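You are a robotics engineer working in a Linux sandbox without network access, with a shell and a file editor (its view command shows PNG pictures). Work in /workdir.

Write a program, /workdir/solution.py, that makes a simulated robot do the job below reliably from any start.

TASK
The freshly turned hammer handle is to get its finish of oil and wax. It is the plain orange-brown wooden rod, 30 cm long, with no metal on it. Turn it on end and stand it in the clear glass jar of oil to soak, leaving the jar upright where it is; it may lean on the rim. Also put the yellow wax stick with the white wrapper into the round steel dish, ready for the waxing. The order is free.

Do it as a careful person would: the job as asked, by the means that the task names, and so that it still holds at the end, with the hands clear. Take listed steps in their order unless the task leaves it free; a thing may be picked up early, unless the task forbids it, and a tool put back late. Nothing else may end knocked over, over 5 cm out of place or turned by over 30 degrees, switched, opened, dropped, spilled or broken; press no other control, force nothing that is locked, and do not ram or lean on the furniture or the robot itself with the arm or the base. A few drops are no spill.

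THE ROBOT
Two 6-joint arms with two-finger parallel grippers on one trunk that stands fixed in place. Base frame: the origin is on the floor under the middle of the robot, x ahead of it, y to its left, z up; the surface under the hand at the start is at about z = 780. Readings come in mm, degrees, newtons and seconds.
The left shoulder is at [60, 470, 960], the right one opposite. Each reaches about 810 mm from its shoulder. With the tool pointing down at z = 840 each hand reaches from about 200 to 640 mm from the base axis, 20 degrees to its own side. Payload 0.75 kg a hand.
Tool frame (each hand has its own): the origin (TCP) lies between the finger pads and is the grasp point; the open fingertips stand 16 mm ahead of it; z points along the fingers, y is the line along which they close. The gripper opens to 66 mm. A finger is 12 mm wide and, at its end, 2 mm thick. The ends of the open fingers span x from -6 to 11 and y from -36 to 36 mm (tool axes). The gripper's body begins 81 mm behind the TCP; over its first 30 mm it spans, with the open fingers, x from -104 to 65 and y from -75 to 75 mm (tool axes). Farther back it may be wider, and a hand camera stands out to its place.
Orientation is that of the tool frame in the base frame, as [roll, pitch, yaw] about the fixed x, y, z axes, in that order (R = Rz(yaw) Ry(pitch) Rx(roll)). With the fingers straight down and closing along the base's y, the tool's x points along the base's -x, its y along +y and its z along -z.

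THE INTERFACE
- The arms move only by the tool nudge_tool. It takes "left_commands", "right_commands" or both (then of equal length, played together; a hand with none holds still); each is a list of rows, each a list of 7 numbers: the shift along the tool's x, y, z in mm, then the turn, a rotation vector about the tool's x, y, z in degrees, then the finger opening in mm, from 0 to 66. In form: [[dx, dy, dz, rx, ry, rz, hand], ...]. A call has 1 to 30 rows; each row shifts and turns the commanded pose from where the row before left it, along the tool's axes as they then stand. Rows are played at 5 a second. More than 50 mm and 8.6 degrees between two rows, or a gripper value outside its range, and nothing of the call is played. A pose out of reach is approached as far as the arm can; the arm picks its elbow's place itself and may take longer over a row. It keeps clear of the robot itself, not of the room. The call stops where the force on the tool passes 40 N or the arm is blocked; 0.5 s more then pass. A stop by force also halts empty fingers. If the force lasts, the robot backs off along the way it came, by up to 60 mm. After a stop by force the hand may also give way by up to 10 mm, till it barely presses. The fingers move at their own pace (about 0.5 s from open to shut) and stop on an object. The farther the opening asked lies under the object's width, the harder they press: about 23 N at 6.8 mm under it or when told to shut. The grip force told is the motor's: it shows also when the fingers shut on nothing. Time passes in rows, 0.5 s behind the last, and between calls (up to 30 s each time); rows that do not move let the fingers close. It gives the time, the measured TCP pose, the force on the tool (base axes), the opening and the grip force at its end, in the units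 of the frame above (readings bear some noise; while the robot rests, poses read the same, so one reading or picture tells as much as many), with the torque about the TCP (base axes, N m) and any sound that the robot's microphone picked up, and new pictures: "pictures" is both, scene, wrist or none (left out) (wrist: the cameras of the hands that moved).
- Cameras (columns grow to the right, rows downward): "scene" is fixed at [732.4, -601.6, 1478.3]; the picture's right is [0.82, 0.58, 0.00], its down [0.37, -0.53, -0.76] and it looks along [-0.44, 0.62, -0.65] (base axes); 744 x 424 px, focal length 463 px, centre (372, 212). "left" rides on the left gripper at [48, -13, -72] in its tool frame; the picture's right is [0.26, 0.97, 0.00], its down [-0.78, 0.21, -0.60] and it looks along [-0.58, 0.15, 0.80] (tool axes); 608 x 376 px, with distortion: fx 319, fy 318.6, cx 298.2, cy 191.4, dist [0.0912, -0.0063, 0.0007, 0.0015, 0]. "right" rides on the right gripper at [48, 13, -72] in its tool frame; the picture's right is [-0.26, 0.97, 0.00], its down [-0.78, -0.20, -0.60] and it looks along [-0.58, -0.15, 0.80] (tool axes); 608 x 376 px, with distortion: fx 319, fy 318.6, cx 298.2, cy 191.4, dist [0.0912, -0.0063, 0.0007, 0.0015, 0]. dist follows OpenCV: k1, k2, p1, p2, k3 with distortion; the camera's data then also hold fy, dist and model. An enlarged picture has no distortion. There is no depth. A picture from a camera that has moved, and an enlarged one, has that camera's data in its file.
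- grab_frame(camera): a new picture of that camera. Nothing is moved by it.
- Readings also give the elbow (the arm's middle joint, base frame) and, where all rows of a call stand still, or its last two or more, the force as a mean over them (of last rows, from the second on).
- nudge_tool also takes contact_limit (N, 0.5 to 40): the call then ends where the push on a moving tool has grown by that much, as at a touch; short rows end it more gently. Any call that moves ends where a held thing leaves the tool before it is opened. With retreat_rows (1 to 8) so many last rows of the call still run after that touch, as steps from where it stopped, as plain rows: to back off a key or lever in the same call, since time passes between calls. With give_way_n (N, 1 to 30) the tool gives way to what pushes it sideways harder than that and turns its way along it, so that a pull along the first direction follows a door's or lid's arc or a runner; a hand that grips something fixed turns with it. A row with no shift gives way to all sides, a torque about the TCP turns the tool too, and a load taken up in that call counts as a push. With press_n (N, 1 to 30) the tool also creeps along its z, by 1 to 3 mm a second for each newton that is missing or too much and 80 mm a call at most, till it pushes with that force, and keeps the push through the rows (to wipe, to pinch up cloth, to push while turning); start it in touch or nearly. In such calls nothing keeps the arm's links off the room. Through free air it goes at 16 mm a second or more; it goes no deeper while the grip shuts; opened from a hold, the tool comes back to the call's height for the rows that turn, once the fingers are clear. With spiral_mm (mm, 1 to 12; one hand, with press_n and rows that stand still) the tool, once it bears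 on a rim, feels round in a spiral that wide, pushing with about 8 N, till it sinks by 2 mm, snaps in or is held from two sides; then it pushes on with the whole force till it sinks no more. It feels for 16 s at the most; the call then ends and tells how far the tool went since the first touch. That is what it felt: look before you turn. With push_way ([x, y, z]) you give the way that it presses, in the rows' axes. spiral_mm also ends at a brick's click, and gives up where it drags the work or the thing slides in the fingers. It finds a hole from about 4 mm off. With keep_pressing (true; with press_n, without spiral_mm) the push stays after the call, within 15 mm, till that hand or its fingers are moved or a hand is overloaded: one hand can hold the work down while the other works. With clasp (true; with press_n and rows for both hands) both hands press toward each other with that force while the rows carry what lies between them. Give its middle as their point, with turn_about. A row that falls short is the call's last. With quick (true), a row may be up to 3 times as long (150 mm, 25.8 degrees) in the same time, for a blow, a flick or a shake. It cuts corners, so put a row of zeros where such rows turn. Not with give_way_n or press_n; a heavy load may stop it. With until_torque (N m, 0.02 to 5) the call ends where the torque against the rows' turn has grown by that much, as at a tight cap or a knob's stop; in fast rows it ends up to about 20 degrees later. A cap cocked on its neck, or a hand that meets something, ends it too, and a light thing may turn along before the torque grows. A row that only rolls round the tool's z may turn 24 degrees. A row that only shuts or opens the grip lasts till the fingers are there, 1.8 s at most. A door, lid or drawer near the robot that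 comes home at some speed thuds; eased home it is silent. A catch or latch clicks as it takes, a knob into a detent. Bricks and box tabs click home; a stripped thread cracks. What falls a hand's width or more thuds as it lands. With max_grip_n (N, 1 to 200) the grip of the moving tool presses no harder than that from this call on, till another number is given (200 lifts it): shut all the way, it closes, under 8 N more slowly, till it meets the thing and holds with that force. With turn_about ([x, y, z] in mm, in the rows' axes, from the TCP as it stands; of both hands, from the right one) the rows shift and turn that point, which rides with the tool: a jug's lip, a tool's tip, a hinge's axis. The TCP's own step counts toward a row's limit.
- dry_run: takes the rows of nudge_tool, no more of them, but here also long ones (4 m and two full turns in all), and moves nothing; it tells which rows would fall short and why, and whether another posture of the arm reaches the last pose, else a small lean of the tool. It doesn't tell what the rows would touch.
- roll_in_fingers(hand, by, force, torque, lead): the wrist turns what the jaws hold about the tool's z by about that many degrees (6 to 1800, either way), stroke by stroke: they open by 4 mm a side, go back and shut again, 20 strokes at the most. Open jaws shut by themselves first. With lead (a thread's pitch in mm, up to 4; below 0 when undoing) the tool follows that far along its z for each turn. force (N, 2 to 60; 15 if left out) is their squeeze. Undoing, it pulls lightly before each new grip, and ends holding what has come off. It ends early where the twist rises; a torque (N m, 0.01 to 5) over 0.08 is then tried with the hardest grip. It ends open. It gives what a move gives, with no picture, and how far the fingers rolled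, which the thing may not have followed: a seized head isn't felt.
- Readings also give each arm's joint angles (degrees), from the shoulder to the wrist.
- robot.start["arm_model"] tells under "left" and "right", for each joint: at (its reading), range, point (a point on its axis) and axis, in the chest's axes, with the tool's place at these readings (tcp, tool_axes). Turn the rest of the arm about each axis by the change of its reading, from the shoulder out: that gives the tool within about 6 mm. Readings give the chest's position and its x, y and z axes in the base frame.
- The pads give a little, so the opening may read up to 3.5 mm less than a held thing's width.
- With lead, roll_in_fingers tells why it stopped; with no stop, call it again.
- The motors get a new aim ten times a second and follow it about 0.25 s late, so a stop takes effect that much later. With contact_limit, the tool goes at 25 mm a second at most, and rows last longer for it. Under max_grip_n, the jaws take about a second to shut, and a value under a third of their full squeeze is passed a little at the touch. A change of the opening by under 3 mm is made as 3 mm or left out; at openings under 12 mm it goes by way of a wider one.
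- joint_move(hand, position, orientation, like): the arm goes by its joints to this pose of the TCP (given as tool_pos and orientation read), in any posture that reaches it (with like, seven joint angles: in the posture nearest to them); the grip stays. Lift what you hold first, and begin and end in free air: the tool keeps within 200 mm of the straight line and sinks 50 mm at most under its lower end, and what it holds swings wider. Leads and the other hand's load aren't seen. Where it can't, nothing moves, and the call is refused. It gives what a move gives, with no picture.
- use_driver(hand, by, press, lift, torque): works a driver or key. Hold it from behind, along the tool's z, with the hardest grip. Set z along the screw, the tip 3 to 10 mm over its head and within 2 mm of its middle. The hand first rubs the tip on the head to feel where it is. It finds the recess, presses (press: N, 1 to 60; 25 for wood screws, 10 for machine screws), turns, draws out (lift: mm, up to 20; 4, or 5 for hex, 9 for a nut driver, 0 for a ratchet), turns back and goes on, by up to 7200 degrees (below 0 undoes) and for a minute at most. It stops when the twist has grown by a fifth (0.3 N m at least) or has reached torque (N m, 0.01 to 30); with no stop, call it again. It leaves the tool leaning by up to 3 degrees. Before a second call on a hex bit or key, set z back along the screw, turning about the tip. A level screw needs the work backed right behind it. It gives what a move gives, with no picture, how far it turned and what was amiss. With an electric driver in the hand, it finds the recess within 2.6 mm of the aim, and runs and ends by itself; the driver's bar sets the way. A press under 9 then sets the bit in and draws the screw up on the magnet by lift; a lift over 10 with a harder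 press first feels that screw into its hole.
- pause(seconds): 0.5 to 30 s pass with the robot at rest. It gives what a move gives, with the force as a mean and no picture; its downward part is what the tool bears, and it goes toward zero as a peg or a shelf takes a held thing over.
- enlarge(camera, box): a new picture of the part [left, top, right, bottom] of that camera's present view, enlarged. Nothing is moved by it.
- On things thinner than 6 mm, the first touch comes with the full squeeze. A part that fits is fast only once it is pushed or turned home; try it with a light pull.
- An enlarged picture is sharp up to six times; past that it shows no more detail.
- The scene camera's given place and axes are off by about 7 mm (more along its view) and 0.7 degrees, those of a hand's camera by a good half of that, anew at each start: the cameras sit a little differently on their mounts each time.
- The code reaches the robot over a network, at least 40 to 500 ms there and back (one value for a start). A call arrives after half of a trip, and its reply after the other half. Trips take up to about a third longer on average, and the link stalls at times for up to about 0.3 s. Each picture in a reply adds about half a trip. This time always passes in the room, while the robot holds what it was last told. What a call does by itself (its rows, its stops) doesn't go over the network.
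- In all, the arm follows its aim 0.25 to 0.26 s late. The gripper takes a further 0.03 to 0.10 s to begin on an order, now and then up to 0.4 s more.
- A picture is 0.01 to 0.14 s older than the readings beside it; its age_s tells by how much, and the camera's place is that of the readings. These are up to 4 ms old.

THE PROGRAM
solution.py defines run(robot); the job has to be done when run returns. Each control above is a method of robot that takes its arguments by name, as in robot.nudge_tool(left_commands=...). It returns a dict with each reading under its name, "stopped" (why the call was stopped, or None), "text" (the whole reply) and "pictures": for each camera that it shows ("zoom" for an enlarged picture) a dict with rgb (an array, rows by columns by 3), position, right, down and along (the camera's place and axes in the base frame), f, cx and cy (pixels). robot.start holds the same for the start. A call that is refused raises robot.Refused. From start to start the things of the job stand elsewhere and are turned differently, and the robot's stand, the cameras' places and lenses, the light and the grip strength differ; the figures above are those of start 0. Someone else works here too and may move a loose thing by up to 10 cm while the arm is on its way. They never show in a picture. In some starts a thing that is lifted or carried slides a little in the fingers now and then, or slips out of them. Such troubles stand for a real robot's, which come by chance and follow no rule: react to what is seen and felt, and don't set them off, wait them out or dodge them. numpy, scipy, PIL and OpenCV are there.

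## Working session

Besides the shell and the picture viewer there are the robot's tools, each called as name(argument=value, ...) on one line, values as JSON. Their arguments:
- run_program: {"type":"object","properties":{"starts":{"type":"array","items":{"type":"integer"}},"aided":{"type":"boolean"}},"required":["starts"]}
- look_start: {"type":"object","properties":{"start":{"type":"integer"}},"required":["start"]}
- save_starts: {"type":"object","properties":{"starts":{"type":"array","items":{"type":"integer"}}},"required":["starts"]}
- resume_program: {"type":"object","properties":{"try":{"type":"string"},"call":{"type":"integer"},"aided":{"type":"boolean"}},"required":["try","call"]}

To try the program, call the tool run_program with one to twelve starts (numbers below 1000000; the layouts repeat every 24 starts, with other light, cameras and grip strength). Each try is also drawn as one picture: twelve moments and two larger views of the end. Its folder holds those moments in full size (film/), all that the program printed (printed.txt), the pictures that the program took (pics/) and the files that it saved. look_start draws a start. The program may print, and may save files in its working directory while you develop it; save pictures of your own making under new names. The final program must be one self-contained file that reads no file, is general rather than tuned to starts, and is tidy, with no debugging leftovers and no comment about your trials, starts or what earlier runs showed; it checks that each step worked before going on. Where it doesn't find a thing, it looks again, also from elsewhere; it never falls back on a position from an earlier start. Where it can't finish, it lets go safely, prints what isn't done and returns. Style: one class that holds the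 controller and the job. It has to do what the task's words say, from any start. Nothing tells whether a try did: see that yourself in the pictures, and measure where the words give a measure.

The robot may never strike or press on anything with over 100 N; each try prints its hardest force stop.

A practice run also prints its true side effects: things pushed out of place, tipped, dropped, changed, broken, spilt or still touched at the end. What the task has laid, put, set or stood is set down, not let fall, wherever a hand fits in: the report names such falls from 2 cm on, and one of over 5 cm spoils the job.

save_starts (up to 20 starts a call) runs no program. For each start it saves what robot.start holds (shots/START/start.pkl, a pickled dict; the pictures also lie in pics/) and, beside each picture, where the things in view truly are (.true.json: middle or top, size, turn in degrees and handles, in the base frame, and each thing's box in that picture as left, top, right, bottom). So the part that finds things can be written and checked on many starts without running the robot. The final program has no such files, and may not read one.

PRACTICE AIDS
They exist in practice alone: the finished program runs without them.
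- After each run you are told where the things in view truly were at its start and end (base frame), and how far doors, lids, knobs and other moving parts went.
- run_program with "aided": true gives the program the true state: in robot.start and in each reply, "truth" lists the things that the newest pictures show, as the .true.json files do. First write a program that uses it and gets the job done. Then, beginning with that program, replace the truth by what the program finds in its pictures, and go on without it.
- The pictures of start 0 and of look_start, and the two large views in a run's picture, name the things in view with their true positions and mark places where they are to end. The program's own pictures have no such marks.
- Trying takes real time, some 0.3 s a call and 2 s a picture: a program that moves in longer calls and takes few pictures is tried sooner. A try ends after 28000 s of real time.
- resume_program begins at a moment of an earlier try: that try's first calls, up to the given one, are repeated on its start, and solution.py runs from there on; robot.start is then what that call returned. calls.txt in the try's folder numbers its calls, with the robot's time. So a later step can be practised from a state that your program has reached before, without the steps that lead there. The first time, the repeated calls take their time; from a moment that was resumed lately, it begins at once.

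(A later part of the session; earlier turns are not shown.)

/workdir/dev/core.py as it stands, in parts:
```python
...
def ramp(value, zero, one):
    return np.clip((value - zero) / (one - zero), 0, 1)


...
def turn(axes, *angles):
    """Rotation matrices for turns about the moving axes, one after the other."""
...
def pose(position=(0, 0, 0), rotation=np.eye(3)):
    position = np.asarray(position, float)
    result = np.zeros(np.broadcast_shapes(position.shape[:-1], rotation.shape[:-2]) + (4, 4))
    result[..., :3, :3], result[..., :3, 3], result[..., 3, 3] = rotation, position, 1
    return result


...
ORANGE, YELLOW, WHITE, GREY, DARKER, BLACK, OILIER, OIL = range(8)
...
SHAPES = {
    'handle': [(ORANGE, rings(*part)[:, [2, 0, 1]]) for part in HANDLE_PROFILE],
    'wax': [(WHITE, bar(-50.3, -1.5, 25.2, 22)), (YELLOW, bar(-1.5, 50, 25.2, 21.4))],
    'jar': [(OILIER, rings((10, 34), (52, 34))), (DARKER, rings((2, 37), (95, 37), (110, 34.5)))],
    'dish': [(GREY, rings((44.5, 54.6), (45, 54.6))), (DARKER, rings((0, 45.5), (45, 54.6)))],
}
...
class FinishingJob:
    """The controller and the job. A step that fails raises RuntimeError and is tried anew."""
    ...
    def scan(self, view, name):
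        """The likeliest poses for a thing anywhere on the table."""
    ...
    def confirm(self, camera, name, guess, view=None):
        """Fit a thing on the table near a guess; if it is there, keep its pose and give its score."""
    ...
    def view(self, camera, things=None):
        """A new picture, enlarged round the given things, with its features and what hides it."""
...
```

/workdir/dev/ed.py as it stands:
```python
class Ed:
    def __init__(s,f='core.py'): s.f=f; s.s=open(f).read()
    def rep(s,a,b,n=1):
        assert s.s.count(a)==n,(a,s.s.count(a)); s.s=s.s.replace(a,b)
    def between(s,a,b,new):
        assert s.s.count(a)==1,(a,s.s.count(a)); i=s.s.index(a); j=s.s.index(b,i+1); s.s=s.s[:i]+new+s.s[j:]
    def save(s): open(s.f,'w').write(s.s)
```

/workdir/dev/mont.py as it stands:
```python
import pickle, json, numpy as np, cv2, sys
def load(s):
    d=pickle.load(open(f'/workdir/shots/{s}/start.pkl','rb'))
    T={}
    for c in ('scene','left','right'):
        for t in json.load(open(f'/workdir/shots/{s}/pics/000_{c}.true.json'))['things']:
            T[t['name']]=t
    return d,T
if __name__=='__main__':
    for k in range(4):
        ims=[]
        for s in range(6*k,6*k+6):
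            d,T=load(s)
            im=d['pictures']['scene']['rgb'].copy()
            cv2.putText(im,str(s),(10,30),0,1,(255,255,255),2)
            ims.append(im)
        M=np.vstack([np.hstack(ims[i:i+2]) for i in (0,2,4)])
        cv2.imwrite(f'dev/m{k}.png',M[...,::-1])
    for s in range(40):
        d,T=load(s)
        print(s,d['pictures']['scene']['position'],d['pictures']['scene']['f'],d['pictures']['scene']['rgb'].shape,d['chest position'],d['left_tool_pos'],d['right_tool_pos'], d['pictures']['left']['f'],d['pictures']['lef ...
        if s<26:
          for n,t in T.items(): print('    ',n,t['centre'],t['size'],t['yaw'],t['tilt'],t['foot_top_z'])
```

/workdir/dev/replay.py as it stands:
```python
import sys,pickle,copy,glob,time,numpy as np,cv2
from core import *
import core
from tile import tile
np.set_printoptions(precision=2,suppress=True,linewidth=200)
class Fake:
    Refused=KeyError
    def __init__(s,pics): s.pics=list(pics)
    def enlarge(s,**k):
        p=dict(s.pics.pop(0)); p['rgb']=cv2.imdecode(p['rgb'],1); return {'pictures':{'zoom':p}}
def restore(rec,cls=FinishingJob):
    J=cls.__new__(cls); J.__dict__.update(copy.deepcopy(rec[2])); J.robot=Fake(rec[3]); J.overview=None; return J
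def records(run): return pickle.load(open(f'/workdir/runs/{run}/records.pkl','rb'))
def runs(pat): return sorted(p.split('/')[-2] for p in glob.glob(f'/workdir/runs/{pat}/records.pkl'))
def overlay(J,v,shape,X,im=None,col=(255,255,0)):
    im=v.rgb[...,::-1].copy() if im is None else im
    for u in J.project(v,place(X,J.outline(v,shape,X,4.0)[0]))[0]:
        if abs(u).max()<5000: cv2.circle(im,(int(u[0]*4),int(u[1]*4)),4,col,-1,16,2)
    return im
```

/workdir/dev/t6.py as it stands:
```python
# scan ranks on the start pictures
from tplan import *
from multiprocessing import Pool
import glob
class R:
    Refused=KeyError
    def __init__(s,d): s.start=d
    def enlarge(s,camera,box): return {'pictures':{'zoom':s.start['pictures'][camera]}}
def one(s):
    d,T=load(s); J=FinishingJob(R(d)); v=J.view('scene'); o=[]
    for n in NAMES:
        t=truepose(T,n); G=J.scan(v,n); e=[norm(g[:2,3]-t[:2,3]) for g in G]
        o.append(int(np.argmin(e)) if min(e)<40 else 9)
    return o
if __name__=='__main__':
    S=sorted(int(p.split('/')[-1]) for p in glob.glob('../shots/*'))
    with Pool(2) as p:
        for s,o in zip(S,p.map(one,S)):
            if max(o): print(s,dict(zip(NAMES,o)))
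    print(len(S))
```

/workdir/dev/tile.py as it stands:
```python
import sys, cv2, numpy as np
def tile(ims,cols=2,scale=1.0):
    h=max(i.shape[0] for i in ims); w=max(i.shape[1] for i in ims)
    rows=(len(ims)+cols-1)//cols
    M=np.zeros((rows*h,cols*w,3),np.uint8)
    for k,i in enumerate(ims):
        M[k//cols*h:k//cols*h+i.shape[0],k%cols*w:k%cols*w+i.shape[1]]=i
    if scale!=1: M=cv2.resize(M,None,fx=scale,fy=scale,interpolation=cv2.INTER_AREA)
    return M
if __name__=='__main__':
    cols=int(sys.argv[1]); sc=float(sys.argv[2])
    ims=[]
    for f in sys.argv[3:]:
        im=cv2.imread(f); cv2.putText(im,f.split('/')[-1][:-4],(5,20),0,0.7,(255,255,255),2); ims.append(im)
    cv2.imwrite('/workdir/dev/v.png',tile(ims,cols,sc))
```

View /workdir/dev/v.png

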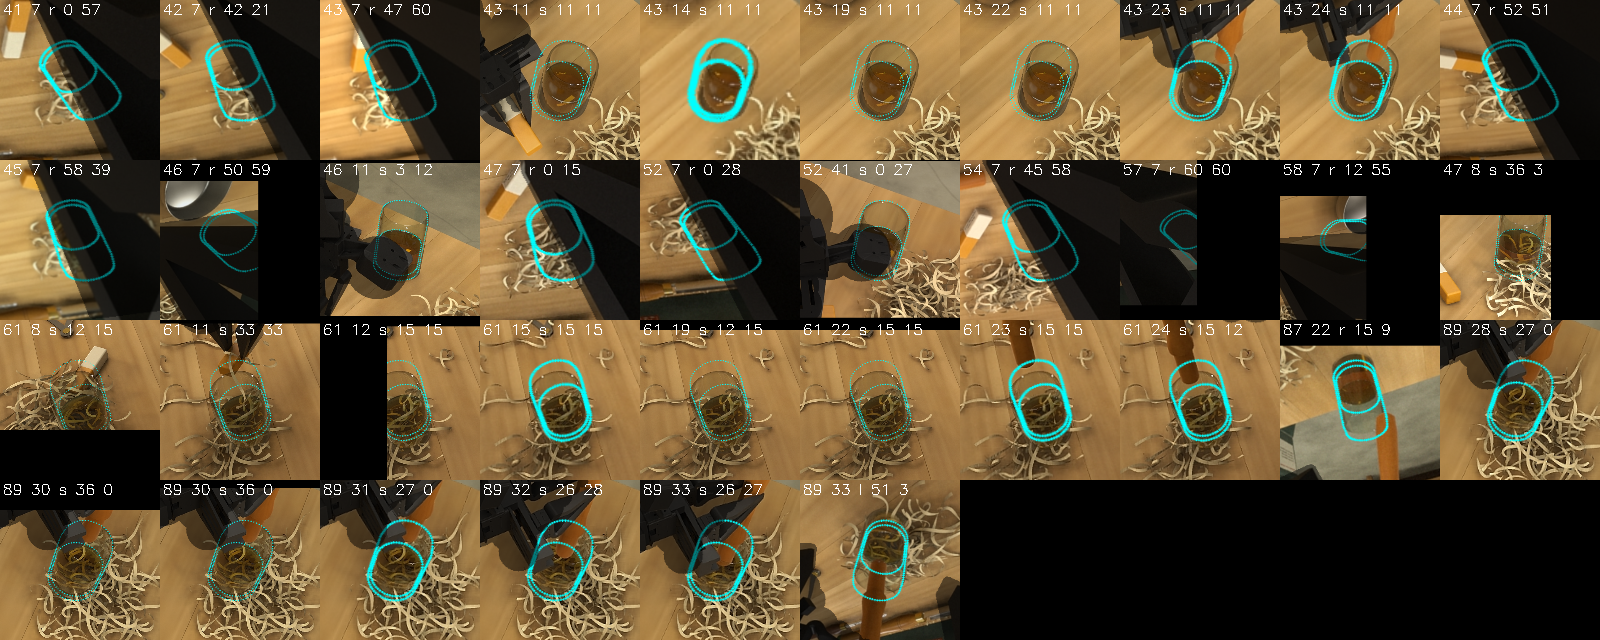

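```bash
cd /workdir/runs; grep -n "jar" 011_start61/log.txt | cut -c1-200; grep -A1 "find('jar" 011_start61/log.txt | grep " at "; grep -A1 "find('jar" 008_start43/log.txt | grep " at "; grep TRUE 011_start61/log.txt | cut -c1-200; cd 011_start61; python3 ../../dev/tile.py 2 0.9 d04_0.jpg d16_0.jpg
```

```text
7:[4] #6 find('jar', None) -> None: s:j 0.68/1.00
68:[17] #64 find('jar', None) -> None: s:j 0.78/1.00
98:[23] #87 look(['handle', 'jar'], ['scene', 'left'], 60, False) -> True: s:h 0.97/0.86 s:j 0.95/1.00 l:h 0.87/0.39 l:j 0.78/1.00
103:[24] #91 look(['handle', 'jar'], ['scene', 'left'], 60, False) -> True: s:h 0.92/0.87 s:j 0.92/1.00 l:h 0.88/0.46 l:j 0.78/1.00
107:[25] #94 look(['handle', 'jar'], ['scene', 'left'], 24, False) -> True: s:h 0.94/0.85 s:j 0.84/1.00 l:h 0.77/0.56 l:j 0.78/1.00
      at [630.8 -43.8 780. ] [100.   0.   0.] False
      at [634.  -23.6 780. ] [100.   0.   0.] False
      at [526.9 104.2 780. ] [100.    1.7   0. ] False
      at [534.8 111.4 780. ] [100.    0.4   0. ] False
      at [534.6 111.6 780. ] [100.    1.5   0. ] False
      held [ 9.1  5.6 14.7] axis [-92.6   5.7  37.2] rel [ -2.5  13.8 120.4] dir [16.2 83.4 52.7] TRUE [ -2.  15. 118.] 34 78.0
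      held [ 3.5 -2.7 22.5] axis [-93.9   2.9  34.4] rel [  3.4  12.5 114.2] dir [24.9 79.2 55.7] TRUE [  3.  10. 108.] 35 73.0
      held [14.1 -2.1 14.3] axis [-96.3   9.8  25.1] rel [  1.7   5.7 108.7] dir [18.9 80.6 56. ] TRUE [  2.   6. 107.] 35 76.0
      held [15.6 -1.9 11.4] axis [-96.   11.   25.8] rel [ 0.5  9.2 69.1] dir [18.5 78.  59.8] TRUE [ 0.  9. 68.] 38 75.0
      held [10.  10.6  4.3] axis [ 98.4  -2.3 -17.9] rel [ -6.3   8.6 334.3] dir [  4.    2.6 -99.9] TRUE [ -7.   6. 337.] 4 33.0
      held [11.4 13.7  4.9] axis [ 98.3  -3.9 -18.1] rel [ -0.3   3.9 287. ] dir [   1.3   -1.9 -100. ] TRUE [ -2.  -1. 291.] 2 33.0
      held [13.1 13.3  4. ] axis [ 98.2  -4.3 -18.4] rel [ -1.3   0.3 247.4] dir [   1.4   -1.7 -100. ] TRUE [ -5.  -4. 252.] 2 33.0
```

View /workdir/dev/v.png

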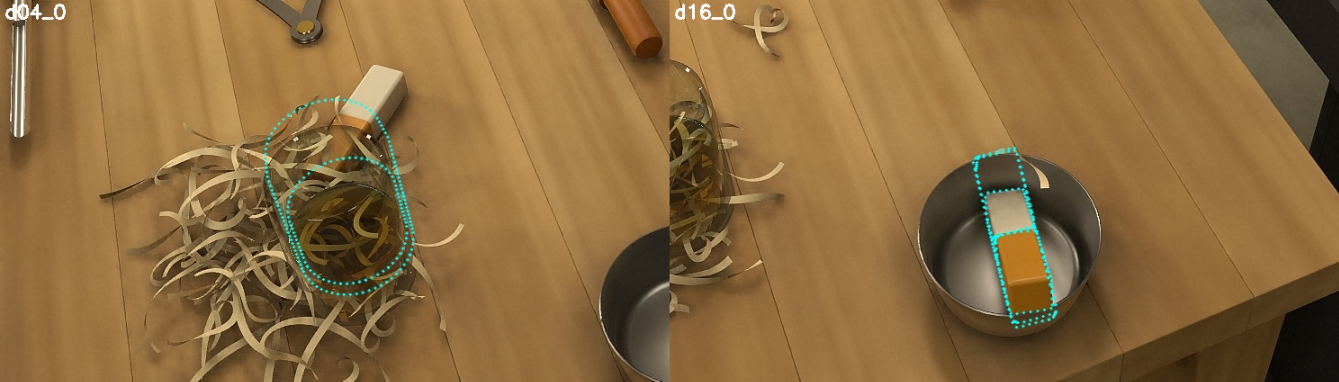

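```bash
cd /workdir/dev; cp core.py core_v3.py; cat > e5.py <<'EOF'
from ed import Ed
e = Ed()
e.rep("ORANGE, YELLOW, WHITE, GREY, DARKER, BLACK, OILIER, OIL = range(8)", "ORANGE, YELLOW, WHITE, GREY, DARKER, BLACK, OIL = range(7)")
e.rep("'jar': [(OILIER, rings", "'jar': [(OIL, rings")
e.rep("""# The colour within a shape's first part, and the share of its outline that has to be seen.
LOOKS = {'handle': (ORANGE, 0.7), 'wax': (WHITE, 0.6), 'jar': (OIL, 0.5), 'dish': (GREY, 0.42)}
""", """# The share of a shape's outline that has to be borne out by edges in the picture.
PROOF = {'handle': 0.7, 'wax': 0.6, 'jar': 0.5, 'dish': 0.42}
""")
e.rep("colour = view.maps[..., LOOKS[name][0]]", "colour = view.maps[..., shape[0][0]]")
e.rep("(colour, least), part = LOOKS[name], SHAPES[name][0][1]", "colour, part = SHAPES[name][0]")
e.rep("fit.score > least and", "fit.score > PROOF[name] and")
e.rep("""        wood = (abs(red) < 0.08) & (abs(yellow) < 0.17)
        if wood.mean()""", """        # Where the red is overexposed, it is made up from the yellow that goes with it.
        red = np.where(view.rgb[..., 0] < 250, red, np.maximum(red, 0.55 * yellow))
        wood = (abs(red) < 0.08) & (abs(yellow) < 0.17)
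        if wood.mean()""")
e.rep("""        # The oil is dark but where it mirrors a lamp; such a patch is wider than a shaving.
""", """        # The oil is dark amber but where it mirrors a lamp; such a patch is wider than a shaving.
        amber = ramp(yellow - light, 0.3, 1.2) * ramp(yellow, -0.1, 0.15)
""")
e.rep("""grey, -4 * light, black, -4 * light * (1 - sheen) + 4 * sheen,
                               np.maximum(black * (1 - grey), sheen)]).astype(np.float32)""",
"""grey, -4 * light, black, np.maximum(amber, sheen)]).astype(np.float32)""")
e.save()
EOF
python3 e5.py
cat > fb.py <<'EOF'
# finder benchmark on the start pictures, enlarged by resampling
import sys, importlib, glob, pickle, json, numpy as np, cv2
from multiprocessing import Pool
core=importlib.import_module(sys.argv[1]); gain=float(sys.argv[2]); every=int(sys.argv[3]) if len(sys.argv)>3 else 1
from mont import load
NAMES={'handle':'hammer handle','wax':'wax stick','jar':'jar of finishing oil','dish':'steel oil dish'}
class R:
    Refused=KeyError
    def __init__(s,d): s.start=d
    def enlarge(s,camera,box):
        p=dict(s.start['pictures'][camera]); H,W=p['rgb'].shape[:2]; l,t,r,b=box; k=min(W/(r-l),H/(b-t))
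        ox,oy=(l+r)/2-W/2/k,(t+b)/2-H/2/k
        p['rgb']=cv2.warpAffine(p['rgb'],np.float32([[k,0,(0.5-ox)*k-0.5],[0,k,(0.5-oy)*k-0.5]]),(W,H),flags=cv2.INTER_CUBIC,borderMode=cv2.BORDER_REPLICATE)
        p['f']*=k; p['cx']=(p['cx']-ox)*k; p['cy']=(p['cy']-oy)*k
        return {'pictures':{'zoom':p}}
def one(s):
    d,T=load(s)
    if gain!=1:
        p=d['pictures']['scene']; c=p['rgb'][100:300,250:550].astype(float); g=np.median(c[(c[...,0]>c[...,2]*1.3)&(c[...,1]>60)][:,1])
        p['rgb']=np.uint8(np.clip(p['rgb']*(gain/g),0,255))
    J=core.FinishingJob(R(d)); v=J.view('scene'); o={}
    for n in NAMES:
        for rank,g in enumerate(J.scan(v,n)):
            sc=J.confirm('scene',n,g)
            if sc: break
        o[n]=(rank,sc,J.things[n][:2,3]-T[NAMES[n]]['centre'][:2] if sc else np.full(2,999.))
    return o
if __name__=='__main__':
    S=sorted(int(p.split('/')[-1]) for p in glob.glob('../shots/*'))[::every]
    with Pool(2) as p: O=p.map(one,S)
    bad=0; E={n:[] for n in NAMES}
    for s,o in zip(S,O):
        m=np.median([x[2] for x in o.values()],0)
        for n,(rank,sc,e) in o.items():
            e=np.linalg.norm(e-m); E[n].append((e,sc))
            if e>9 or rank: print(s,n,'rank',rank,f'score {sc:.2f} err {e:.0f}')
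    for n in E: a=np.array(E[n]); print(n,'err',np.percentile(a[:,0],[50,90,98]).round(1),'score',np.percentile(a[:,1],[1,10,50]).round(2))
EOF
export OMP_NUM_THREADS=1; time python3 fb.py core 1
```

```text
1 handle rank 3 score 0.00 err 1411
2 handle rank 3 score 0.00 err 1405
5 handle rank 3 score 0.00 err 701
5 wax rank 3 score 0.00 err 701
5 jar rank 0 score 0.72 err 703
5 dish rank 0 score 0.49 err 701
6 handle rank 3 score 0.00 err 1413
7 handle rank 2 score 0.70 err 3
8 wax rank 3 score 0.00 err 1412
12 handle rank 3 score 0.00 err 711
12 wax rank 3 score 0.00 err 711
12 jar rank 0 score 0.77 err 713
12 dish rank 0 score 0.49 err 711
13 wax rank 3 score 0.00 err 1417
14 handle rank 3 score 0.00 err 1422
18 handle rank 3 score 0.00 err 710
18 wax rank 3 score 0.00 err 710
18 jar rank 0 score 0.65 err 713
18 dish rank 0 score 0.68 err 711
19 handle rank 3 score 0.00 err 1388
21 handle rank 3 score 0.00 err 1418
22 handle rank 2 score 0.72 err 1
23 wax rank 3 score 0.00 err 1400
24 handle rank 3 score 0.00 err 1432
29 handle rank 3 score 0.00 err 1412
32 handle rank 3 score 0.00 err 1418
33 handle rank 3 score 0.00 err 706
33 wax rank 3 score 0.00 err 706
33 jar rank 0 score 0.71 err 706
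33 dish rank 0 score 0.46 err 707
34 wax rank 3 score 0.00 err 1410
35 wax rank 3 score 0.00 err 1413
36 wax rank 3 score 0.00 err 1406
37 wax rank 3 score 0.00 err 1405
39 handle rank 3 score 0.00 err 1393
47 handle rank 3 score 0.00 err 0
47 wax rank 3 score 0.00 err 0
47 jar rank 0 score 0.67 err 1417
47 dish rank 3 score 0.00 err 0
61 wax rank 3 score 0.00 err 1410
62 wax rank 3 score 0.00 err 1416
63 handle rank 3 score 0.00 err 705
63 wax rank 3 score 0.00 err 705
63 jar rank 0 score 0.67 err 705
63 dish rank 0 score 0.52 err 705
64 wax rank 3 score 0.00 err 1397
66 wax rank 3 score 0.00 err 1406
68 handle rank 3 score 0.00 err 1426
69 handle rank 3 score 0.00 err 1406
70 handle rank 3 score 0.00 err 1409
72 handle rank 1 score 0.71 err 2
73 handle rank 3 score 0.00 err 1423
74 handle rank 3 score 0.00 err 1410
76 wax rank 3 score 0.00 err 1399
78 handle rank 3 score 0.00 err 1421
90 handle rank 3 score 0.00 err 1415
200 handle rank 3 score 0.00 err 707
200 wax rank 0 score 0.60 err 708
200 jar rank 0 score 0.65 err 708
200 dish rank 3 score 0.00 err 707
201 handle rank 3 score 0.00 err 1422
204 handle rank 3 score 0.00 err 1409
205 handle rank 3 score 0.00 err 708
205 wax rank 3 score 0.00 err 708
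205 jar rank 0 score 0.59 err 714
205 dish rank 0 score 0.70 err 708
206 handle rank 3 score 0.00 err 1422
207 handle rank 3 score 0.00 err 0
207 wax rank 3 score 0.00 err 0
207 jar rank 0 score 0.74 err 1406
207 dish rank 3 score 0.00 err 0
208 handle rank 3 score 0.00 err 708
208 wax rank 3 score 0.00 err 708
208 jar rank 0 score 0.77 err 709
208 dish rank 0 score 0.66 err 708
216 handle rank 3 score 0.00 err 700
216 wax rank 3 score 0.00 err 700
216 jar rank 0 score 0.72 err 700
216 dish rank 0 score 0.43 err 705
219 handle rank 3 score 0.00 err 1422
222 handle rank 3 score 0.00 err 1416
223 handle rank 1 score 0.71 err 3
224 dish rank 3 score 0.00 err 1402
225 handle rank 3 score 0.00 err 705
225 wax rank 0 score 0.73 err 706
225 jar rank 0 score 0.74 err 706
225 dish rank 3 score 0.00 err 705
226 handle rank 3 score 0.00 err 1419
228 handle rank 3 score 0.00 err 1421
229 handle rank 3 score 0.00 err 1411
231 handle rank 3 score 0.00 err 708
231 wax rank 3 score 0.00 err 708
231 jar rank 0 score 0.76 err 711
231 dish rank 0 score 0.55 err 708
232 handle rank 3 score 0.00 err 709
232 wax rank 3 score 0.00 err 709
232 jar rank 0 score 0.69 err 710
232 dish rank 0 score 0.49 err 709
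233 dish rank 0 score 0.58 err 11
234 wax rank 3 score 0.00 err 1411
237 handle rank 3 score 0.00 err 1412
238 handle rank 3 score 0.00 err 1415
239 handle rank 2 score 0.71 err 1
239 dish rank 3 score 0.00 err 1403
240 handle rank 3 score 0.00 err 0
240 wax rank 3 score 0.00 err 0
240 jar rank 0 score 0.73 err 1406
240 dish rank 3 score 0.00 err 0
242 handle rank 3 score 0.00 err 694
242 wax rank 3 score 0.00 err 694
242 jar rank 0 score 0.78 err 696
242 dish rank 0 score 0.58 err 694
243 handle rank 3 score 0.00 err 701
243 wax rank 3 score 0.00 err 701
243 jar rank 0 score 0.69 err 704
243 dish rank 0 score 0.56 err 705
244 handle rank 3 score 0.00 err 1416
245 handle rank 3 score 0.00 err 1416
246 handle rank 0 score 0.76 err 12
246 wax rank 3 score 0.00 err 1399
247 handle rank 0 score 0.96 err 704
247 wax rank 3 score 0.00 err 699
247 jar rank 0 score 0.60 err 699
247 dish rank 3 score 0.00 err 699
248 handle rank 3 score 0.00 err 1414
250 handle rank 3 score 0.00 err 1414
252 handle rank 3 score 0.00 err 703
252 wax rank 0 score 0.71 err 705
252 jar rank 0 score 0.68 err 704
252 dish rank 3 score 0.00 err 703
254 handle rank 3 score 0.00 err 1400
255 handle rank 3 score 0.00 err 713
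255 wax rank 0 score 0.81 err 714
255 jar rank 0 score 0.70 err 716
255 dish rank 3 score 0.00 err 713
256 handle rank 3 score 0.00 err 1400
260 handle rank 2 score 0.71 err 2
263 wax rank 3 score 0.00 err 1408
264 handle rank 3 score 0.00 err 1426
269 wax rank 3 score 0.00 err 1403
270 handle rank 3 score 0.00 err 1419
271 handle rank 3 score 0.00 err 1420
272 dish rank 3 score 0.00 err 1405
275 handle rank 3 score 0.00 err 1422
276 handle rank 3 score 0.00 err 1426
278 handle rank 3 score 0.00 err 1414
279 handle rank 3 score 0.00 err 1426
280 wax rank 3 score 0.00 err 1400
281 wax rank 3 score 0.00 err 1407
283 handle rank 3 score 0.00 err 711
283 wax rank 3 score 0.00 err 711
283 jar rank 0 score 0.67 err 715
283 dish rank 0 score 0.48 err 712
287 handle rank 3 score 0.00 err 1411
289 handle rank 3 score 0.00 err 711
289 wax rank 0 score 0.67 err 711
289 jar rank 0 score 0.61 err 713
289 dish rank 3 score 0.00 err 711
293 handle rank 3 score 0.00 err 1404
294 wax rank 3 score 0.00 err 1409
297 handle rank 3 score 0.00 err 1406
handle err [   3.7 1418.1 1426. ] score [0.   0.   0.72]
wax err [   1.9 1399.  1411.4] score [0.   0.   0.69]
jar err [  1.5 704.5 715.5] score [0.59 0.65 0.74]
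dish err [  2.3 705.2 712.5] score [0.   0.45 0.6 ]
real	6m34.386s
user	11m39.666s
sys	0m7.078s
```

```bash
cd /workdir/dev; cat > fb.py <<'EOF'
# finder benchmark on the zoom mosaics: module, target green of the wood (0 = as is)
import sys, importlib, glob, pickle, json, numpy as np, cv2, re
from multiprocessing import Pool
core=importlib.import_module(sys.argv[1]); gain=float(sys.argv[2]); only=sys.argv[3].split(',') if len(sys.argv)>3 else None
from mont import load
NAMES={'handle':'hammer handle','wax':'wax stick','jar':'jar of finishing oil','dish':'steel oil dish'}
class R:
    Refused=KeyError
    def __init__(s,f,gain=0):
        s.start,tiles=pickle.load(open(f,'rb')); p=s.start['pictures']['scene']
        T=[cv2.imdecode(t['rgb'],1)[...,::-1] for t in tiles]; s.big=np.vstack([np.hstack(T[4*j:4*j+4]) for j in range(4)])
        if gain:
            c=p['rgb'][100:300,250:550].astype(float); g=gain/np.median(c[(c[...,0]>c[...,2]*1.3)&(c[...,1]>60)][:,1])
            p['rgb']=np.uint8(np.clip(p['rgb']*g,0,255)); s.big=np.uint8(np.clip(s.big*g,0,255))
    def enlarge(s,camera,box):
        p=dict(s.start['pictures'][camera]); H,W=p['rgb'].shape[:2]; l,t,r,b=box; k=min(W/(r-l),H/(b-t))
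        if k>1.01:
            ox,oy=(l+r)/2-W/2/k,(t+b)/2-H/2/k; q=k/4
            src=cv2.GaussianBlur(s.big,(0,0),max(0.3,0.45*np.sqrt(max(1/q**2-1,0))))
            p['rgb']=cv2.warpAffine(src,np.float32([[q,0,(0.5-4*ox)*q-0.5],[0,q,(0.5-4*oy)*q-0.5]]),(W,H),flags=cv2.INTER_CUBIC,borderMode=cv2.BORDER_REPLICATE)
            p['f']*=k; p['cx']=(p['cx']-ox)*k; p['cy']=(p['cy']-oy)*k
        return {'pictures':{'zoom':p}}
def one(f):
    s=int(re.findall(r'start(\d+)',f)[0]); T=load(s%24)[1]
    J=core.FinishingJob(R(f,gain)); v=J.view('scene'); o={}
    for n in only or NAMES:
        for rank,g in enumerate(J.scan(v,n)):
            sc=J.confirm('scene',n,g)
            if sc: break
        o[n]=(rank,sc,J.things[n][:2,3]-T[NAMES[n]]['centre'][:2] if sc else np.full(2,np.nan))
    return s,o,v.bare[130:330,200:560].mean()
if __name__=='__main__':
    F=list({f.split('start')[1].split('/')[0]:f for f in sorted(glob.glob('../runs/*/mosaic.pkl'))}.values())
    with Pool(2) as p: O=p.map(one,F)
    E={n:[] for n in only or NAMES}; out=[]
    for s,o,_ in O:
        m=np.nanmedian([x[2] for x in o.values()],0)
        for n,(rank,sc,e) in o.items():
            e=np.linalg.norm(e-m); E[n].append((e,sc))
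            if not e<9 or rank: out.append(f'{s}{n[0]} r{rank} {sc:.2f} e{e:.0f};')
    print(len(O),*out,'bare',np.percentile([o[2] for o in O],[0,50]).round(2))
    for n in E: a=np.array(E[n]); print('  ',n,'err',np.nanpercentile(a[:,0],[50,90,100]).round(1),'score',np.percentile(a[:,1],[0,10,50]).round(2))
EOF
export OMP_NUM_THREADS=1; for g in 0 235; do for m in core_v3 core; do echo $m $g; python3 fb.py $m $g 2>/dev/null; done; done
```

```text
core_v3 0
12 61j r0 0.66 e20; bare [0.3  0.43]
   handle err [1.5 2.7 3.1] score [0.91 0.92 0.97]
   wax err [0.6 2.2 2.5] score [0.7  0.73 0.87]
   jar err [ 1.2  3.  19.7] score [0.66 0.81 0.87]
   dish err [2.1 5.5 8.5] score [0.52 0.71 0.85]
core 0
12 bare [0.3  0.43]
   handle err [2.  2.8 3. ] score [0.91 0.92 0.97]
   wax err [0.6 1.5 2.4] score [0.7  0.73 0.87]
   jar err [1.2 2.2 2.9] score [0.66 0.67 0.73]
   dish err [2.1 5.7 8.6] score [0.52 0.71 0.85]
core_v3 235
12 21h r3 0.00 enan; 21j r3 0.00 enan; 23h r0 0.78 e24; 23w r1 0.80 e2; 33h r3 0.00 enan; 33w r2 0.64 e0; 37h r3 0.00 enan; 37w r3 0.00 enan; 43h r3 0.00 enan; 43w r1 0.74 e0; 43j r3 0.00 enan; 47h r3 0.00 enan; 47j r3 0.00 enan; 6h r3 0.00 enan; 6w r3 0.00 enan; 61h r3 0.00 enan; 61w r3 0.00 enan; 61j r0 0.66 e12; 61d r0 0.86 e12; 62h r3 0.00 enan; 62w r3 0.00 enan; 71h r3 0.00 enan; 72h r3 0.00 enan; 72w r3 0.61 e0; 75h r3 0.00 enan; bare [0.02 0.06]
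   handle err [23.7 23.7 23.7] score [0. 0. 0.]
   wax err [0.5 2.8 5.7] score [0.   0.   0.64]
   jar err [ 1.2  4.9 12.3] score [0.   0.   0.84]
   dish err [ 1.4  5.6 12.3] score [0.53 0.7  0.83]
core 235
12 23h r0 0.90 e10; 37h r3 0.00 enan; 61h r3 0.00 enan; 62h r3 0.98 e2; 71h r3 0.00 enan; 75h r3 0.00 enan; bare [0.28 0.4 ]
   handle err [ 2.3  4.8 10.1] score [0.   0.   0.93]
   wax err [0.6 1.5 2.7] score [0.7  0.73 0.86]
   jar err [1.  1.6 2.9] score [0.68 0.68 0.74]
   dish err [2.2 5.7 8.9] score [0.53 0.7  0.84]
```

```bash
cd /workdir/dev; cat > t15.py <<'EOF'
import sys; sys.argv=['x','core','235']
from fb import *
from core import *
from tile import tile
ims=[]
for s in (37,75,61):
    r=R(f'../runs/011_start{s}/mosaic.pkl',235); J=FinishingJob(r); v=J.view('scene'); T=load(s%24)[1]
    print(J.wood['scene'], [ (g[:2,3].round()) for g in J.scan(v,'handle')], T['hammer handle']['centre'])
    X=pose(T['hammer handle']['centre'],turn('Z',90)); print(J.confirm('scene','handle',X))
    z=J.view('scene',{'handle':X}); ims+=[v.rgb[...,::-1],cv2.cvtColor(np.uint8(255*v.maps[...,ORANGE]),8),cv2.cvtColor(np.uint8(255*z.maps[...,ORANGE]),8)]
cv2.imwrite('v.png',tile(ims,3,0.65))
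EOF
python3 t15.py
```

```text
(np.float32(0.274199), np.float32(0.47751856)) [array([ 396., -232.]), array([ 396., -184.]), array([ 396., -112.]), array([ 400., -324.])] [393.0, -270.0, 796.0]
0
(np.float32(0.30507374), np.float32(0.5793123)) [array([ 392., -148.]), array([ 392., -108.]), array([388., -20.]), array([ 388., -276.])] [393.0, -170.0, 796.0]
0
(np.float32(0.30864716), np.float32(0.5753641)) [array([ 392., -248.]), array([ 392., -208.]), array([ 392., -128.]), array([ 396., -304.])] [393.0, -270.0, 796.0]
0
```

View /workdir/dev/v.png

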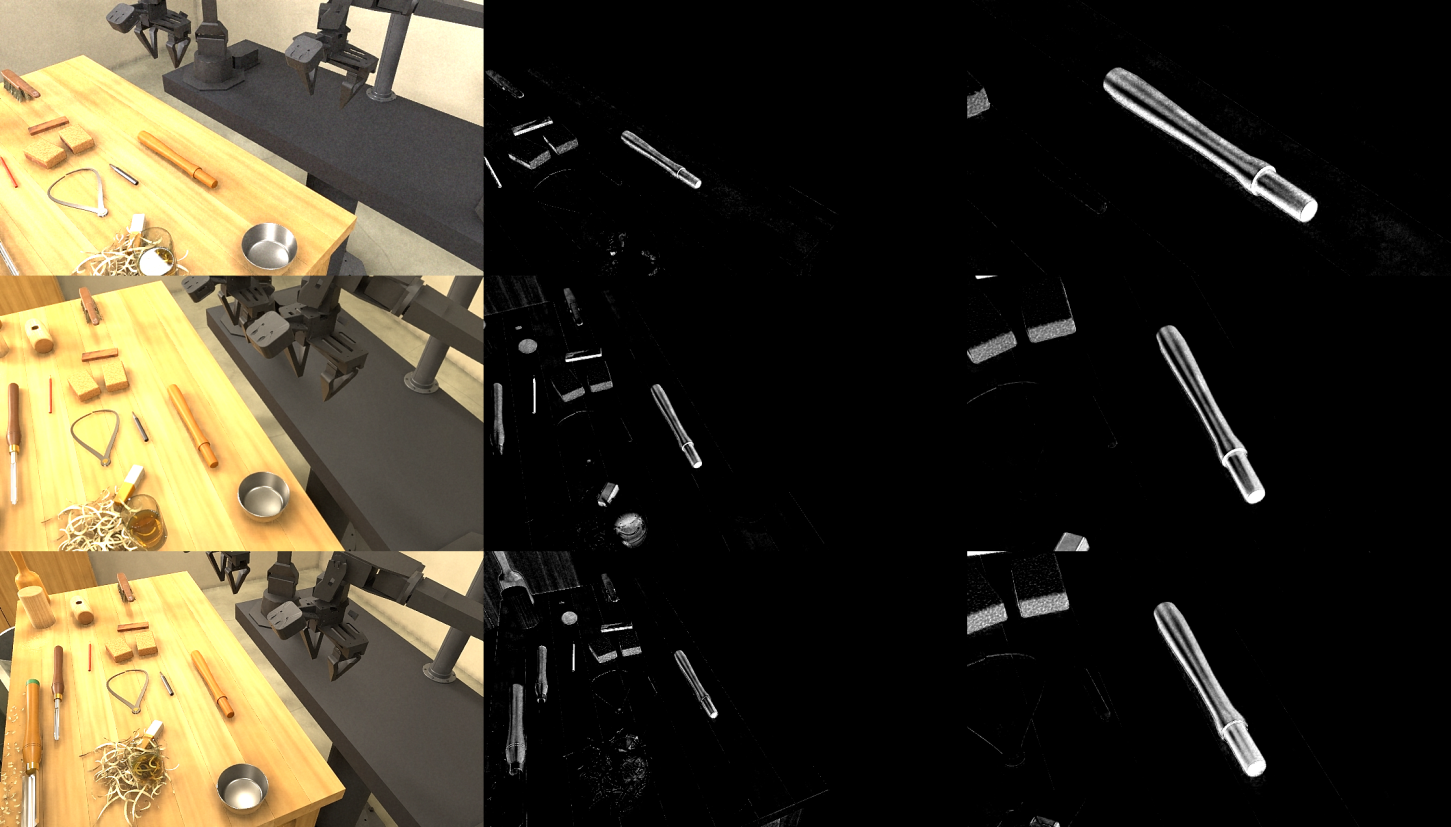

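```bash
cd /workdir/dev; sed -i 's/np.maximum(red, 0.55 \* yellow))/np.maximum(red, yellow))/' core.py; export OMP_NUM_THREADS=1; for g in 200 235 255 80; do echo $g; python3 fb.py core $g 2>/dev/null; done; python3 t6.py | tail -20
```

```text
200
12 47d r0 0.53 e9; bare [0.29 0.41]
   handle err [1.9 3.1 3.3] score [0.91 0.92 0.98]
   wax err [0.6 1.5 2.1] score [0.71 0.72 0.86]
   jar err [1.1 2.  3. ] score [0.66 0.68 0.74]
   dish err [2.1 5.7 9.4] score [0.53 0.7  0.85]
235
12 47d r0 0.53 e9; bare [0.16 0.34]
   handle err [1.8 3.  3.5] score [0.92 0.94 0.99]
   wax err [0.7 1.5 2.4] score [0.69 0.73 0.86]
   jar err [1.2 1.8 2.9] score [0.67 0.68 0.73]
   dish err [2.  5.7 9.2] score [0.53 0.69 0.85]
255
12 47d r0 0.52 e9; 6w r1 0.72 e1; 61w r1 0.72 e1; 72w r1 0.81 e2; bare [0.05 0.25]
   handle err [2.3 3.8 7.2] score [0.92 0.94 0.99]
   wax err [0.8 1.5 1.6] score [0.66 0.72 0.85]
   jar err [1.1 2.  2.9] score [0.64 0.66 0.71]
   dish err [1.9 5.9 9.4] score [0.52 0.69 0.82]
80
12 47d r0 0.53 e10; bare [0.3  0.43]
   handle err [2.3 2.8 7.1] score [0.91 0.93 0.97]
   wax err [0.6 1.5 1.7] score [0.7  0.73 0.88]
   jar err [1.2 2.1 3.2] score [0.6  0.63 0.7 ]
   dish err [2.1 5.8 9.9] score [0.53 0.7  0.85]
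23 {'handle': 2, 'wax': 0, 'jar': 0, 'dish': 0}
24 {'handle': 1, 'wax': 0, 'jar': 0, 'dish': 0}
207 {'handle': 0, 'wax': 0, 'jar': 0, 'dish': 1}
226 {'handle': 0, 'wax': 0, 'jar': 1, 'dish': 0}
233 {'handle': 0, 'wax': 0, 'jar': 2, 'dish': 1}
242 {'handle': 0, 'wax': 0, 'jar': 1, 'dish': 0}
254 {'handle': 2, 'wax': 0, 'jar': 0, 'dish': 0}
258 {'handle': 0, 'wax': 0, 'jar': 1, 'dish': 1}
270 {'handle': 0, 'wax': 0, 'jar': 0, 'dish': 1}
288 {'handle': 1, 'wax': 0, 'jar': 0, 'dish': 0}
160
```

```bash
cd /workdir/dev; cat > t16.py <<'EOF'
from t6 import *
from replay import overlay,tile
import cv2
ims=[]
for s,n in ((233,'jar'),(226,'jar'),(242,'jar'),(258,'jar'),(233,'dish'),(207,'dish'),(270,'dish'),(254,'handle'),(23,'handle')):
    d,T=load(s); J=FinishingJob(R(d)); v=J.view('scene'); G=J.scan(v,n)
    im=None
    for g,c in list(zip(G,[(0,0,255),(255,255,0),(255,0,0),(255,0,255)]))[::-1]: im=overlay(J,v,SHAPES[n],g,im,c)
    cv2.putText(im,f'{s} {n}',(500,30),0,0.8,(255,255,255),2); ims.append(im)
cv2.imwrite('v.png',tile(ims,3,0.75))
EOF
OMP_NUM_THREADS=1 python3 t16.py
```

```text
(no output)
```

View /workdir/dev/v.png

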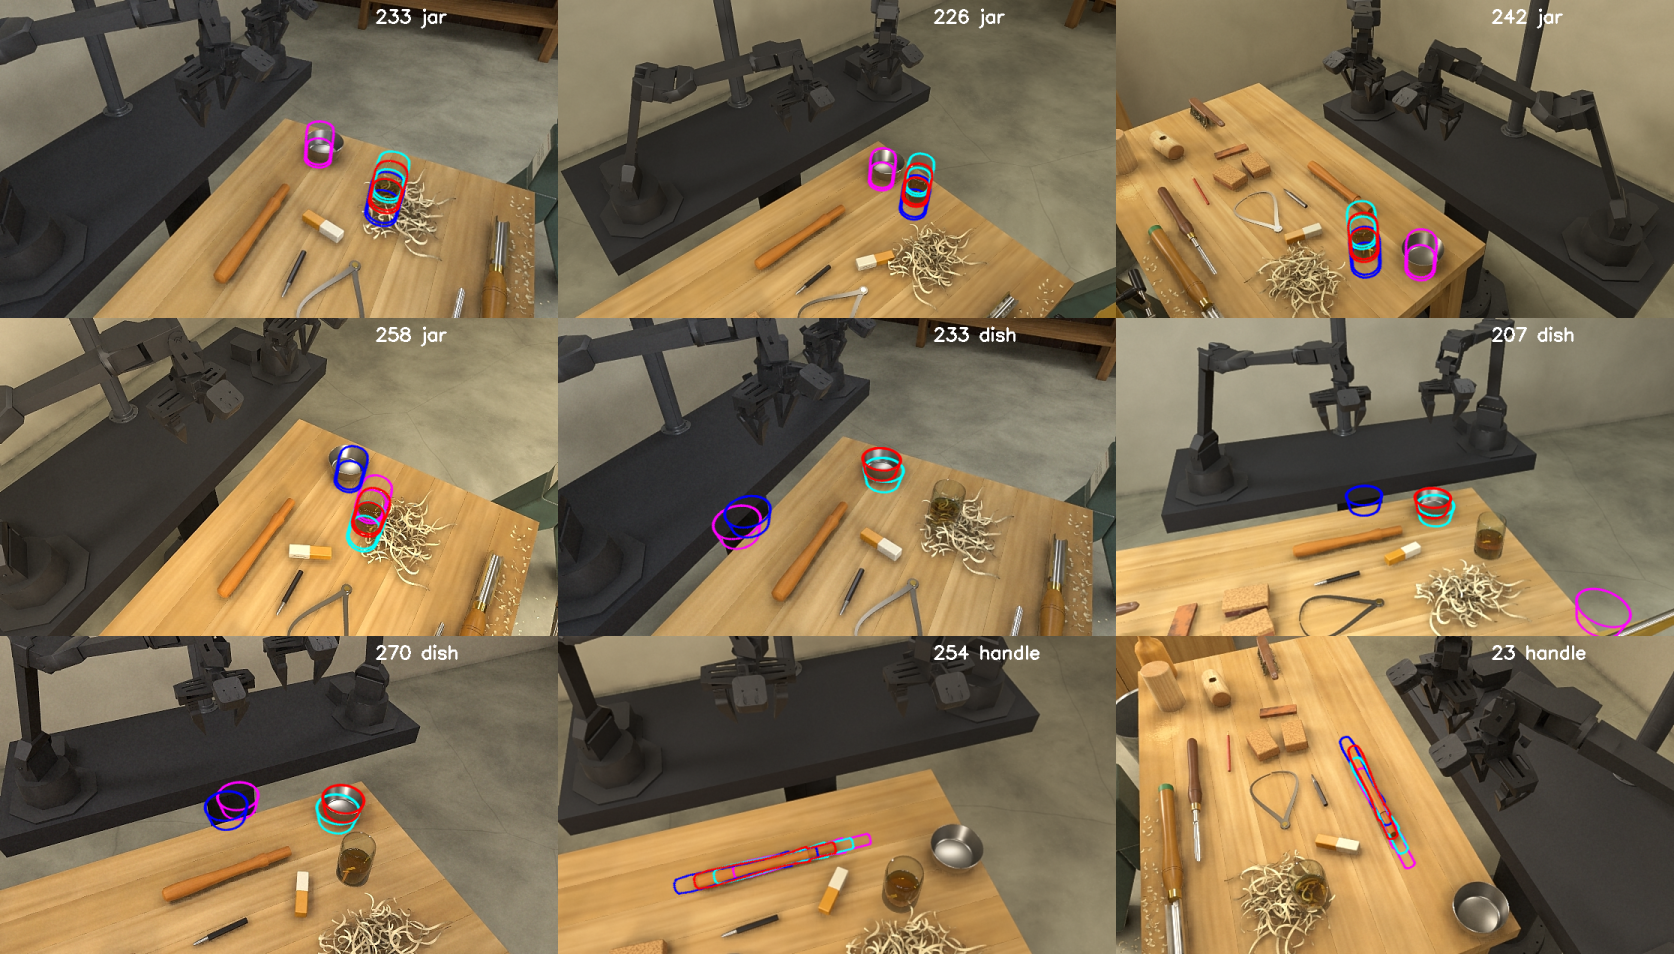

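```bash
cd /workdir/runs; grep -B9 -A7 "SETBACK" 012_start80/log.txt | cut -c1-200; echo; grep -m1 -B11 -A5 "SETBACK" 012_start89/log.txt | cut -c1-200
```

```text
   #40 push r [ 14.4 -23.5   0. ] [-0.  0. -0.] got [  5.  -27.4 -32.5] [-2.1  1.3  0.3] F [10.3 20.3 -6.7] gap 24.5 z 880.3
   #41 push r [10.5  5.9 24.5] [ 0. -0. -0.] got [16.  -3.  18.8] [-0.4  0.2 -0.3] F [-2.5 -1.  -8.1] gap 24.5 z 899.1
   #42 push r [-5.1  9.2  0. ] [ 0. -0. -0.] got [ 0.6  9.8 19.9] [ 1.3 -0.7 -0.2] F [ -7.3 -12.8  -2.7] gap 24.1 z 919.0
   #43 push r [ -6.2  -1.8 -13.6] [-0. -0. -0.] got [-8.   4.4 -2.5] [ 0.8 -0.4  0.2] F [4.3 6.8 3.1] gap 24.1 z 916.5
   #44 push r [  1.3  -7.  -10.7] [-0. -0. -0.] got [ -3.1  -5.1 -14.9] [-0.3  0.2  0.1] F [5.7 9.3 1. ] gap 24.1 z 901.6
   #45 push r [ 4.5 -1.6  0. ] [-0. -0. -0.] got [ 1.6 -1.8 -2.4] [-0.1 -0.   0.1] F [ 5.1 10.1  0.7] gap 24.1 z 899.2
[13] #48 look(['wax', 'dish'], ['scene', 'left', 'right'], 60, False) -> True: s:w 0.40/0.22 s:d 0.80/0.46 l:w 0.68/0.66 l:d 0.75/0.94 r:w 0.74/0.49 r:d 0.42/0.27
      bias l [-5.7  8.5 -4. ] [-4.6 -0.1  2.6] r [-11.9  11.5 -11.8] [ 0.2  6.6 -4.5]
      held [-13.3  -0.3   6.8] axis [88.   1.4 47.4] rel [-5.   4.8 95.6] dir [-2.6 82.9 55.9]
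SETBACK RuntimeError('the way into the dish has changed')
PUT
[14] #51 refresh() -> False: s:j 0.91/1.00 s:h 0.96/1.00 s:h 0.73/1.00
SPOT True 687.1
   #51 fingers l 66.0 -> 66.1 0.1
   #52 swing l [ 38.2 -41.5 144.4  17.3  54.6 -27.5] -> [ 0.7  1.1 -0.5 -0.7  0.3  0.7] at [194.4 305.5 974. ] gap 66.1 t 91.5
   refused joint_move it found no way there; nothing moved
   #52 swing r [69.  58.6 21.2 -1.3 75.2 -0.2] -> [  -7.   -13.1   45.6 -120.  -104.6  -68.8] at [291.2 176.5 889.3] gap 24.1 t 91.5
--
      bias l [-6.5  5.7 -3.6] [-3.2  1.   1.2] r [-4.8  0.2 -6.1] [ 0.5  0.7 -1.3]
      held [-14.6  -0.1  10.9] axis [94.3  1.1 33.2] rel [ 13.8  -7.9 146.5] dir [-23.  -68.7 -68.9]
   #59 push r [-12.4   8.8 -34. ] [ 0.4 -0.1  3.6] got [-13.9  15.9 -20.5] [ 1.3 -0.6  3.3] F [1.2 4.  4.6] gap 24.1 z 910.7
   #60 push r [  1.1  -7.8 -13.3] [-0.  0.  0.] got [ -3.   -7.  -40.5] [-2.1  0.7  0.1] F [12.7 34.1 -1. ] gap 24.1 z 870.2
   #61 push r [ 4.7  0.9 26.8] [ 0. -0.  0.] got [ 5.1 -3.2 26. ] [ 0.1 -0.   0.1] F [-0.4  2.1 -4.9] gap 24.1 z 896.2
   #62 push r [-0.4  4.   0. ] [ 0. -0.  0.] got [ 1.8  4.5 20.7] [ 1.4 -0.5 -0. ] F [ -8.9 -22.6  -3.2] gap 24.1 z 916.9
   #63 push r [ -2.7  -1.7 -19.6] [-0.  0.  0.] got [ -3.3  -1.1 -42.5] [-1.6  0.7  0.1] F [ 4.   9.5 -5.3] gap 24.1 z 874.4
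   #64 push r [ 1.2  0.7 22.5] [ 0. -0. -0.] got [ 0.8  1.4 41.8] [ 1.6 -0.7 -0.1] F [ -8.6 -22.1  -5.1] gap 24.1 z 916.2
   #65 push r [ -0.2  -2.  -18.9] [-0.  0.  0.] got [ -1.2  -2.7 -37.6] [-1.6  0.7  0.1] F [ 8.3 20.2 -2.5] gap 24.1 z 878.6
SETBACK RuntimeError('the right hand stays 19 mm short of its goal')
PUT
[16] #68 refresh() -> False: s:d 0.79/0.75 s:j 0.91/1.00 s:h 0.97/1.00 s:h 0.73/1.00
   #68 fingers l 66.0 -> 66.1 0.0
   #69 swing l [ 21.2 -35.2 141.6  27.3  60.6 -61.2] -> [ 0.3 -0.2  0.8 -0.5 -0.2  0.3] at [221.2 325.5 970.7] gap 66.1 t 120.2
   refused joint_move it found no way there; nothing moved
   #69 swing r [ 63.   45.9  57.5  45.9  34.4 123.9] -> [   6.8   12.6  -26.3  -46.8   31.8 -126.5] at [288.2 157.1 879.8] gap 24.1 t 120.2
   refused joint_move it found no way there; nothing moved

   #25 push r [ -2.9 -12.   53.5] [ 0.4 -1.2 -0.7] got [ -3.1 -11.7  31.7] [-0.7  0.3 -0.7] F [19.1 17.6 -6.3] gap 25.6 z 838.2
   #26 push r [ 0.2 -0.3 21.8] [ 1.1 -1.6  0.1] got [-0.4 -1.4 20.9] [ 0.9 -1.6  0.1] F [20.1 18.3 -3.9] gap 25.6 z 859.1
PUT
[11] #29 refresh() -> False: s:d 0.84/1.00 s:j 0.85/1.00 s:h 0.97/0.80 s:h 0.69/0.73
   #29 fingers l 66.0 -> 65.9 0.0
   #30 swing l [ 15.3  -7.8 117.   24.9  63.2 -80.2] -> [ 0.3  0.  -0.2 -0.5  0.4  0.5] at [365.9 304.  997.4] gap 65.9 t 42.7
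   #31 swing r [ 59.5  44.2  59.2 -30.6  39.8  61.4] -> [-0.1  0.5  0.9  0.5  0.5  0.1] at [443.   63.3 902.5] gap 25.6 t 44.8
   #32 swing r [ 66.4  53.   47.2 -50.1  24.1  59. ] -> [-0.1  0.5  0.9  1.   0.7 -0.4] at [404.2 175.9 934.4] gap 25.6 t 46.4
[12] #35 look(['wax', 'dish'], ['scene', 'left', 'right'], 60, False) -> True: s:w 0.51/0.67 s:d 0.81/0.76 l:w 0.84/1.00 l:d 0.89/1.00 r:w 0.78/0.47 r:d 0.17/0.30
      bias l [-8.  -3.2  2.7] [ 0.1 -1.1 -1. ] r [-4.8 -5.5 -4. ] [-0.4  0.9 -1.1]
      held [20.4 -1.8 15.8] axis [ 96.5   4.7 -25.8] rel [ 12.5  -0.1 130.2] dir [-52.4 -43.3 -73.4]
SETBACK RuntimeError('the way into the dish has changed')
PUT
[13] #38 refresh() -> False: s:d 0.83/0.72 s:j 0.83/1.00 s:h 0.97/1.00 s:h 0.66/1.00
   #38 fingers l 66.0 -> 65.9 0.1
   #39 swing l [  7.1   3.5 107.5  27.6  70.7 -99.6] -> [ 0.3 -0.2  0.9 -0.6 -0.6  0.5] at [394.5 336.3 967.3] gap 65.9 t 55.3
   #40 swing r [ 67.8  52.9  46.4 -49.6  29.5  66.4] -> [-0.2  1.   1.1 -0.1 -0.4 -0.2] at [401.5 171.7 929.7] gap 25.6 t 56.5
```

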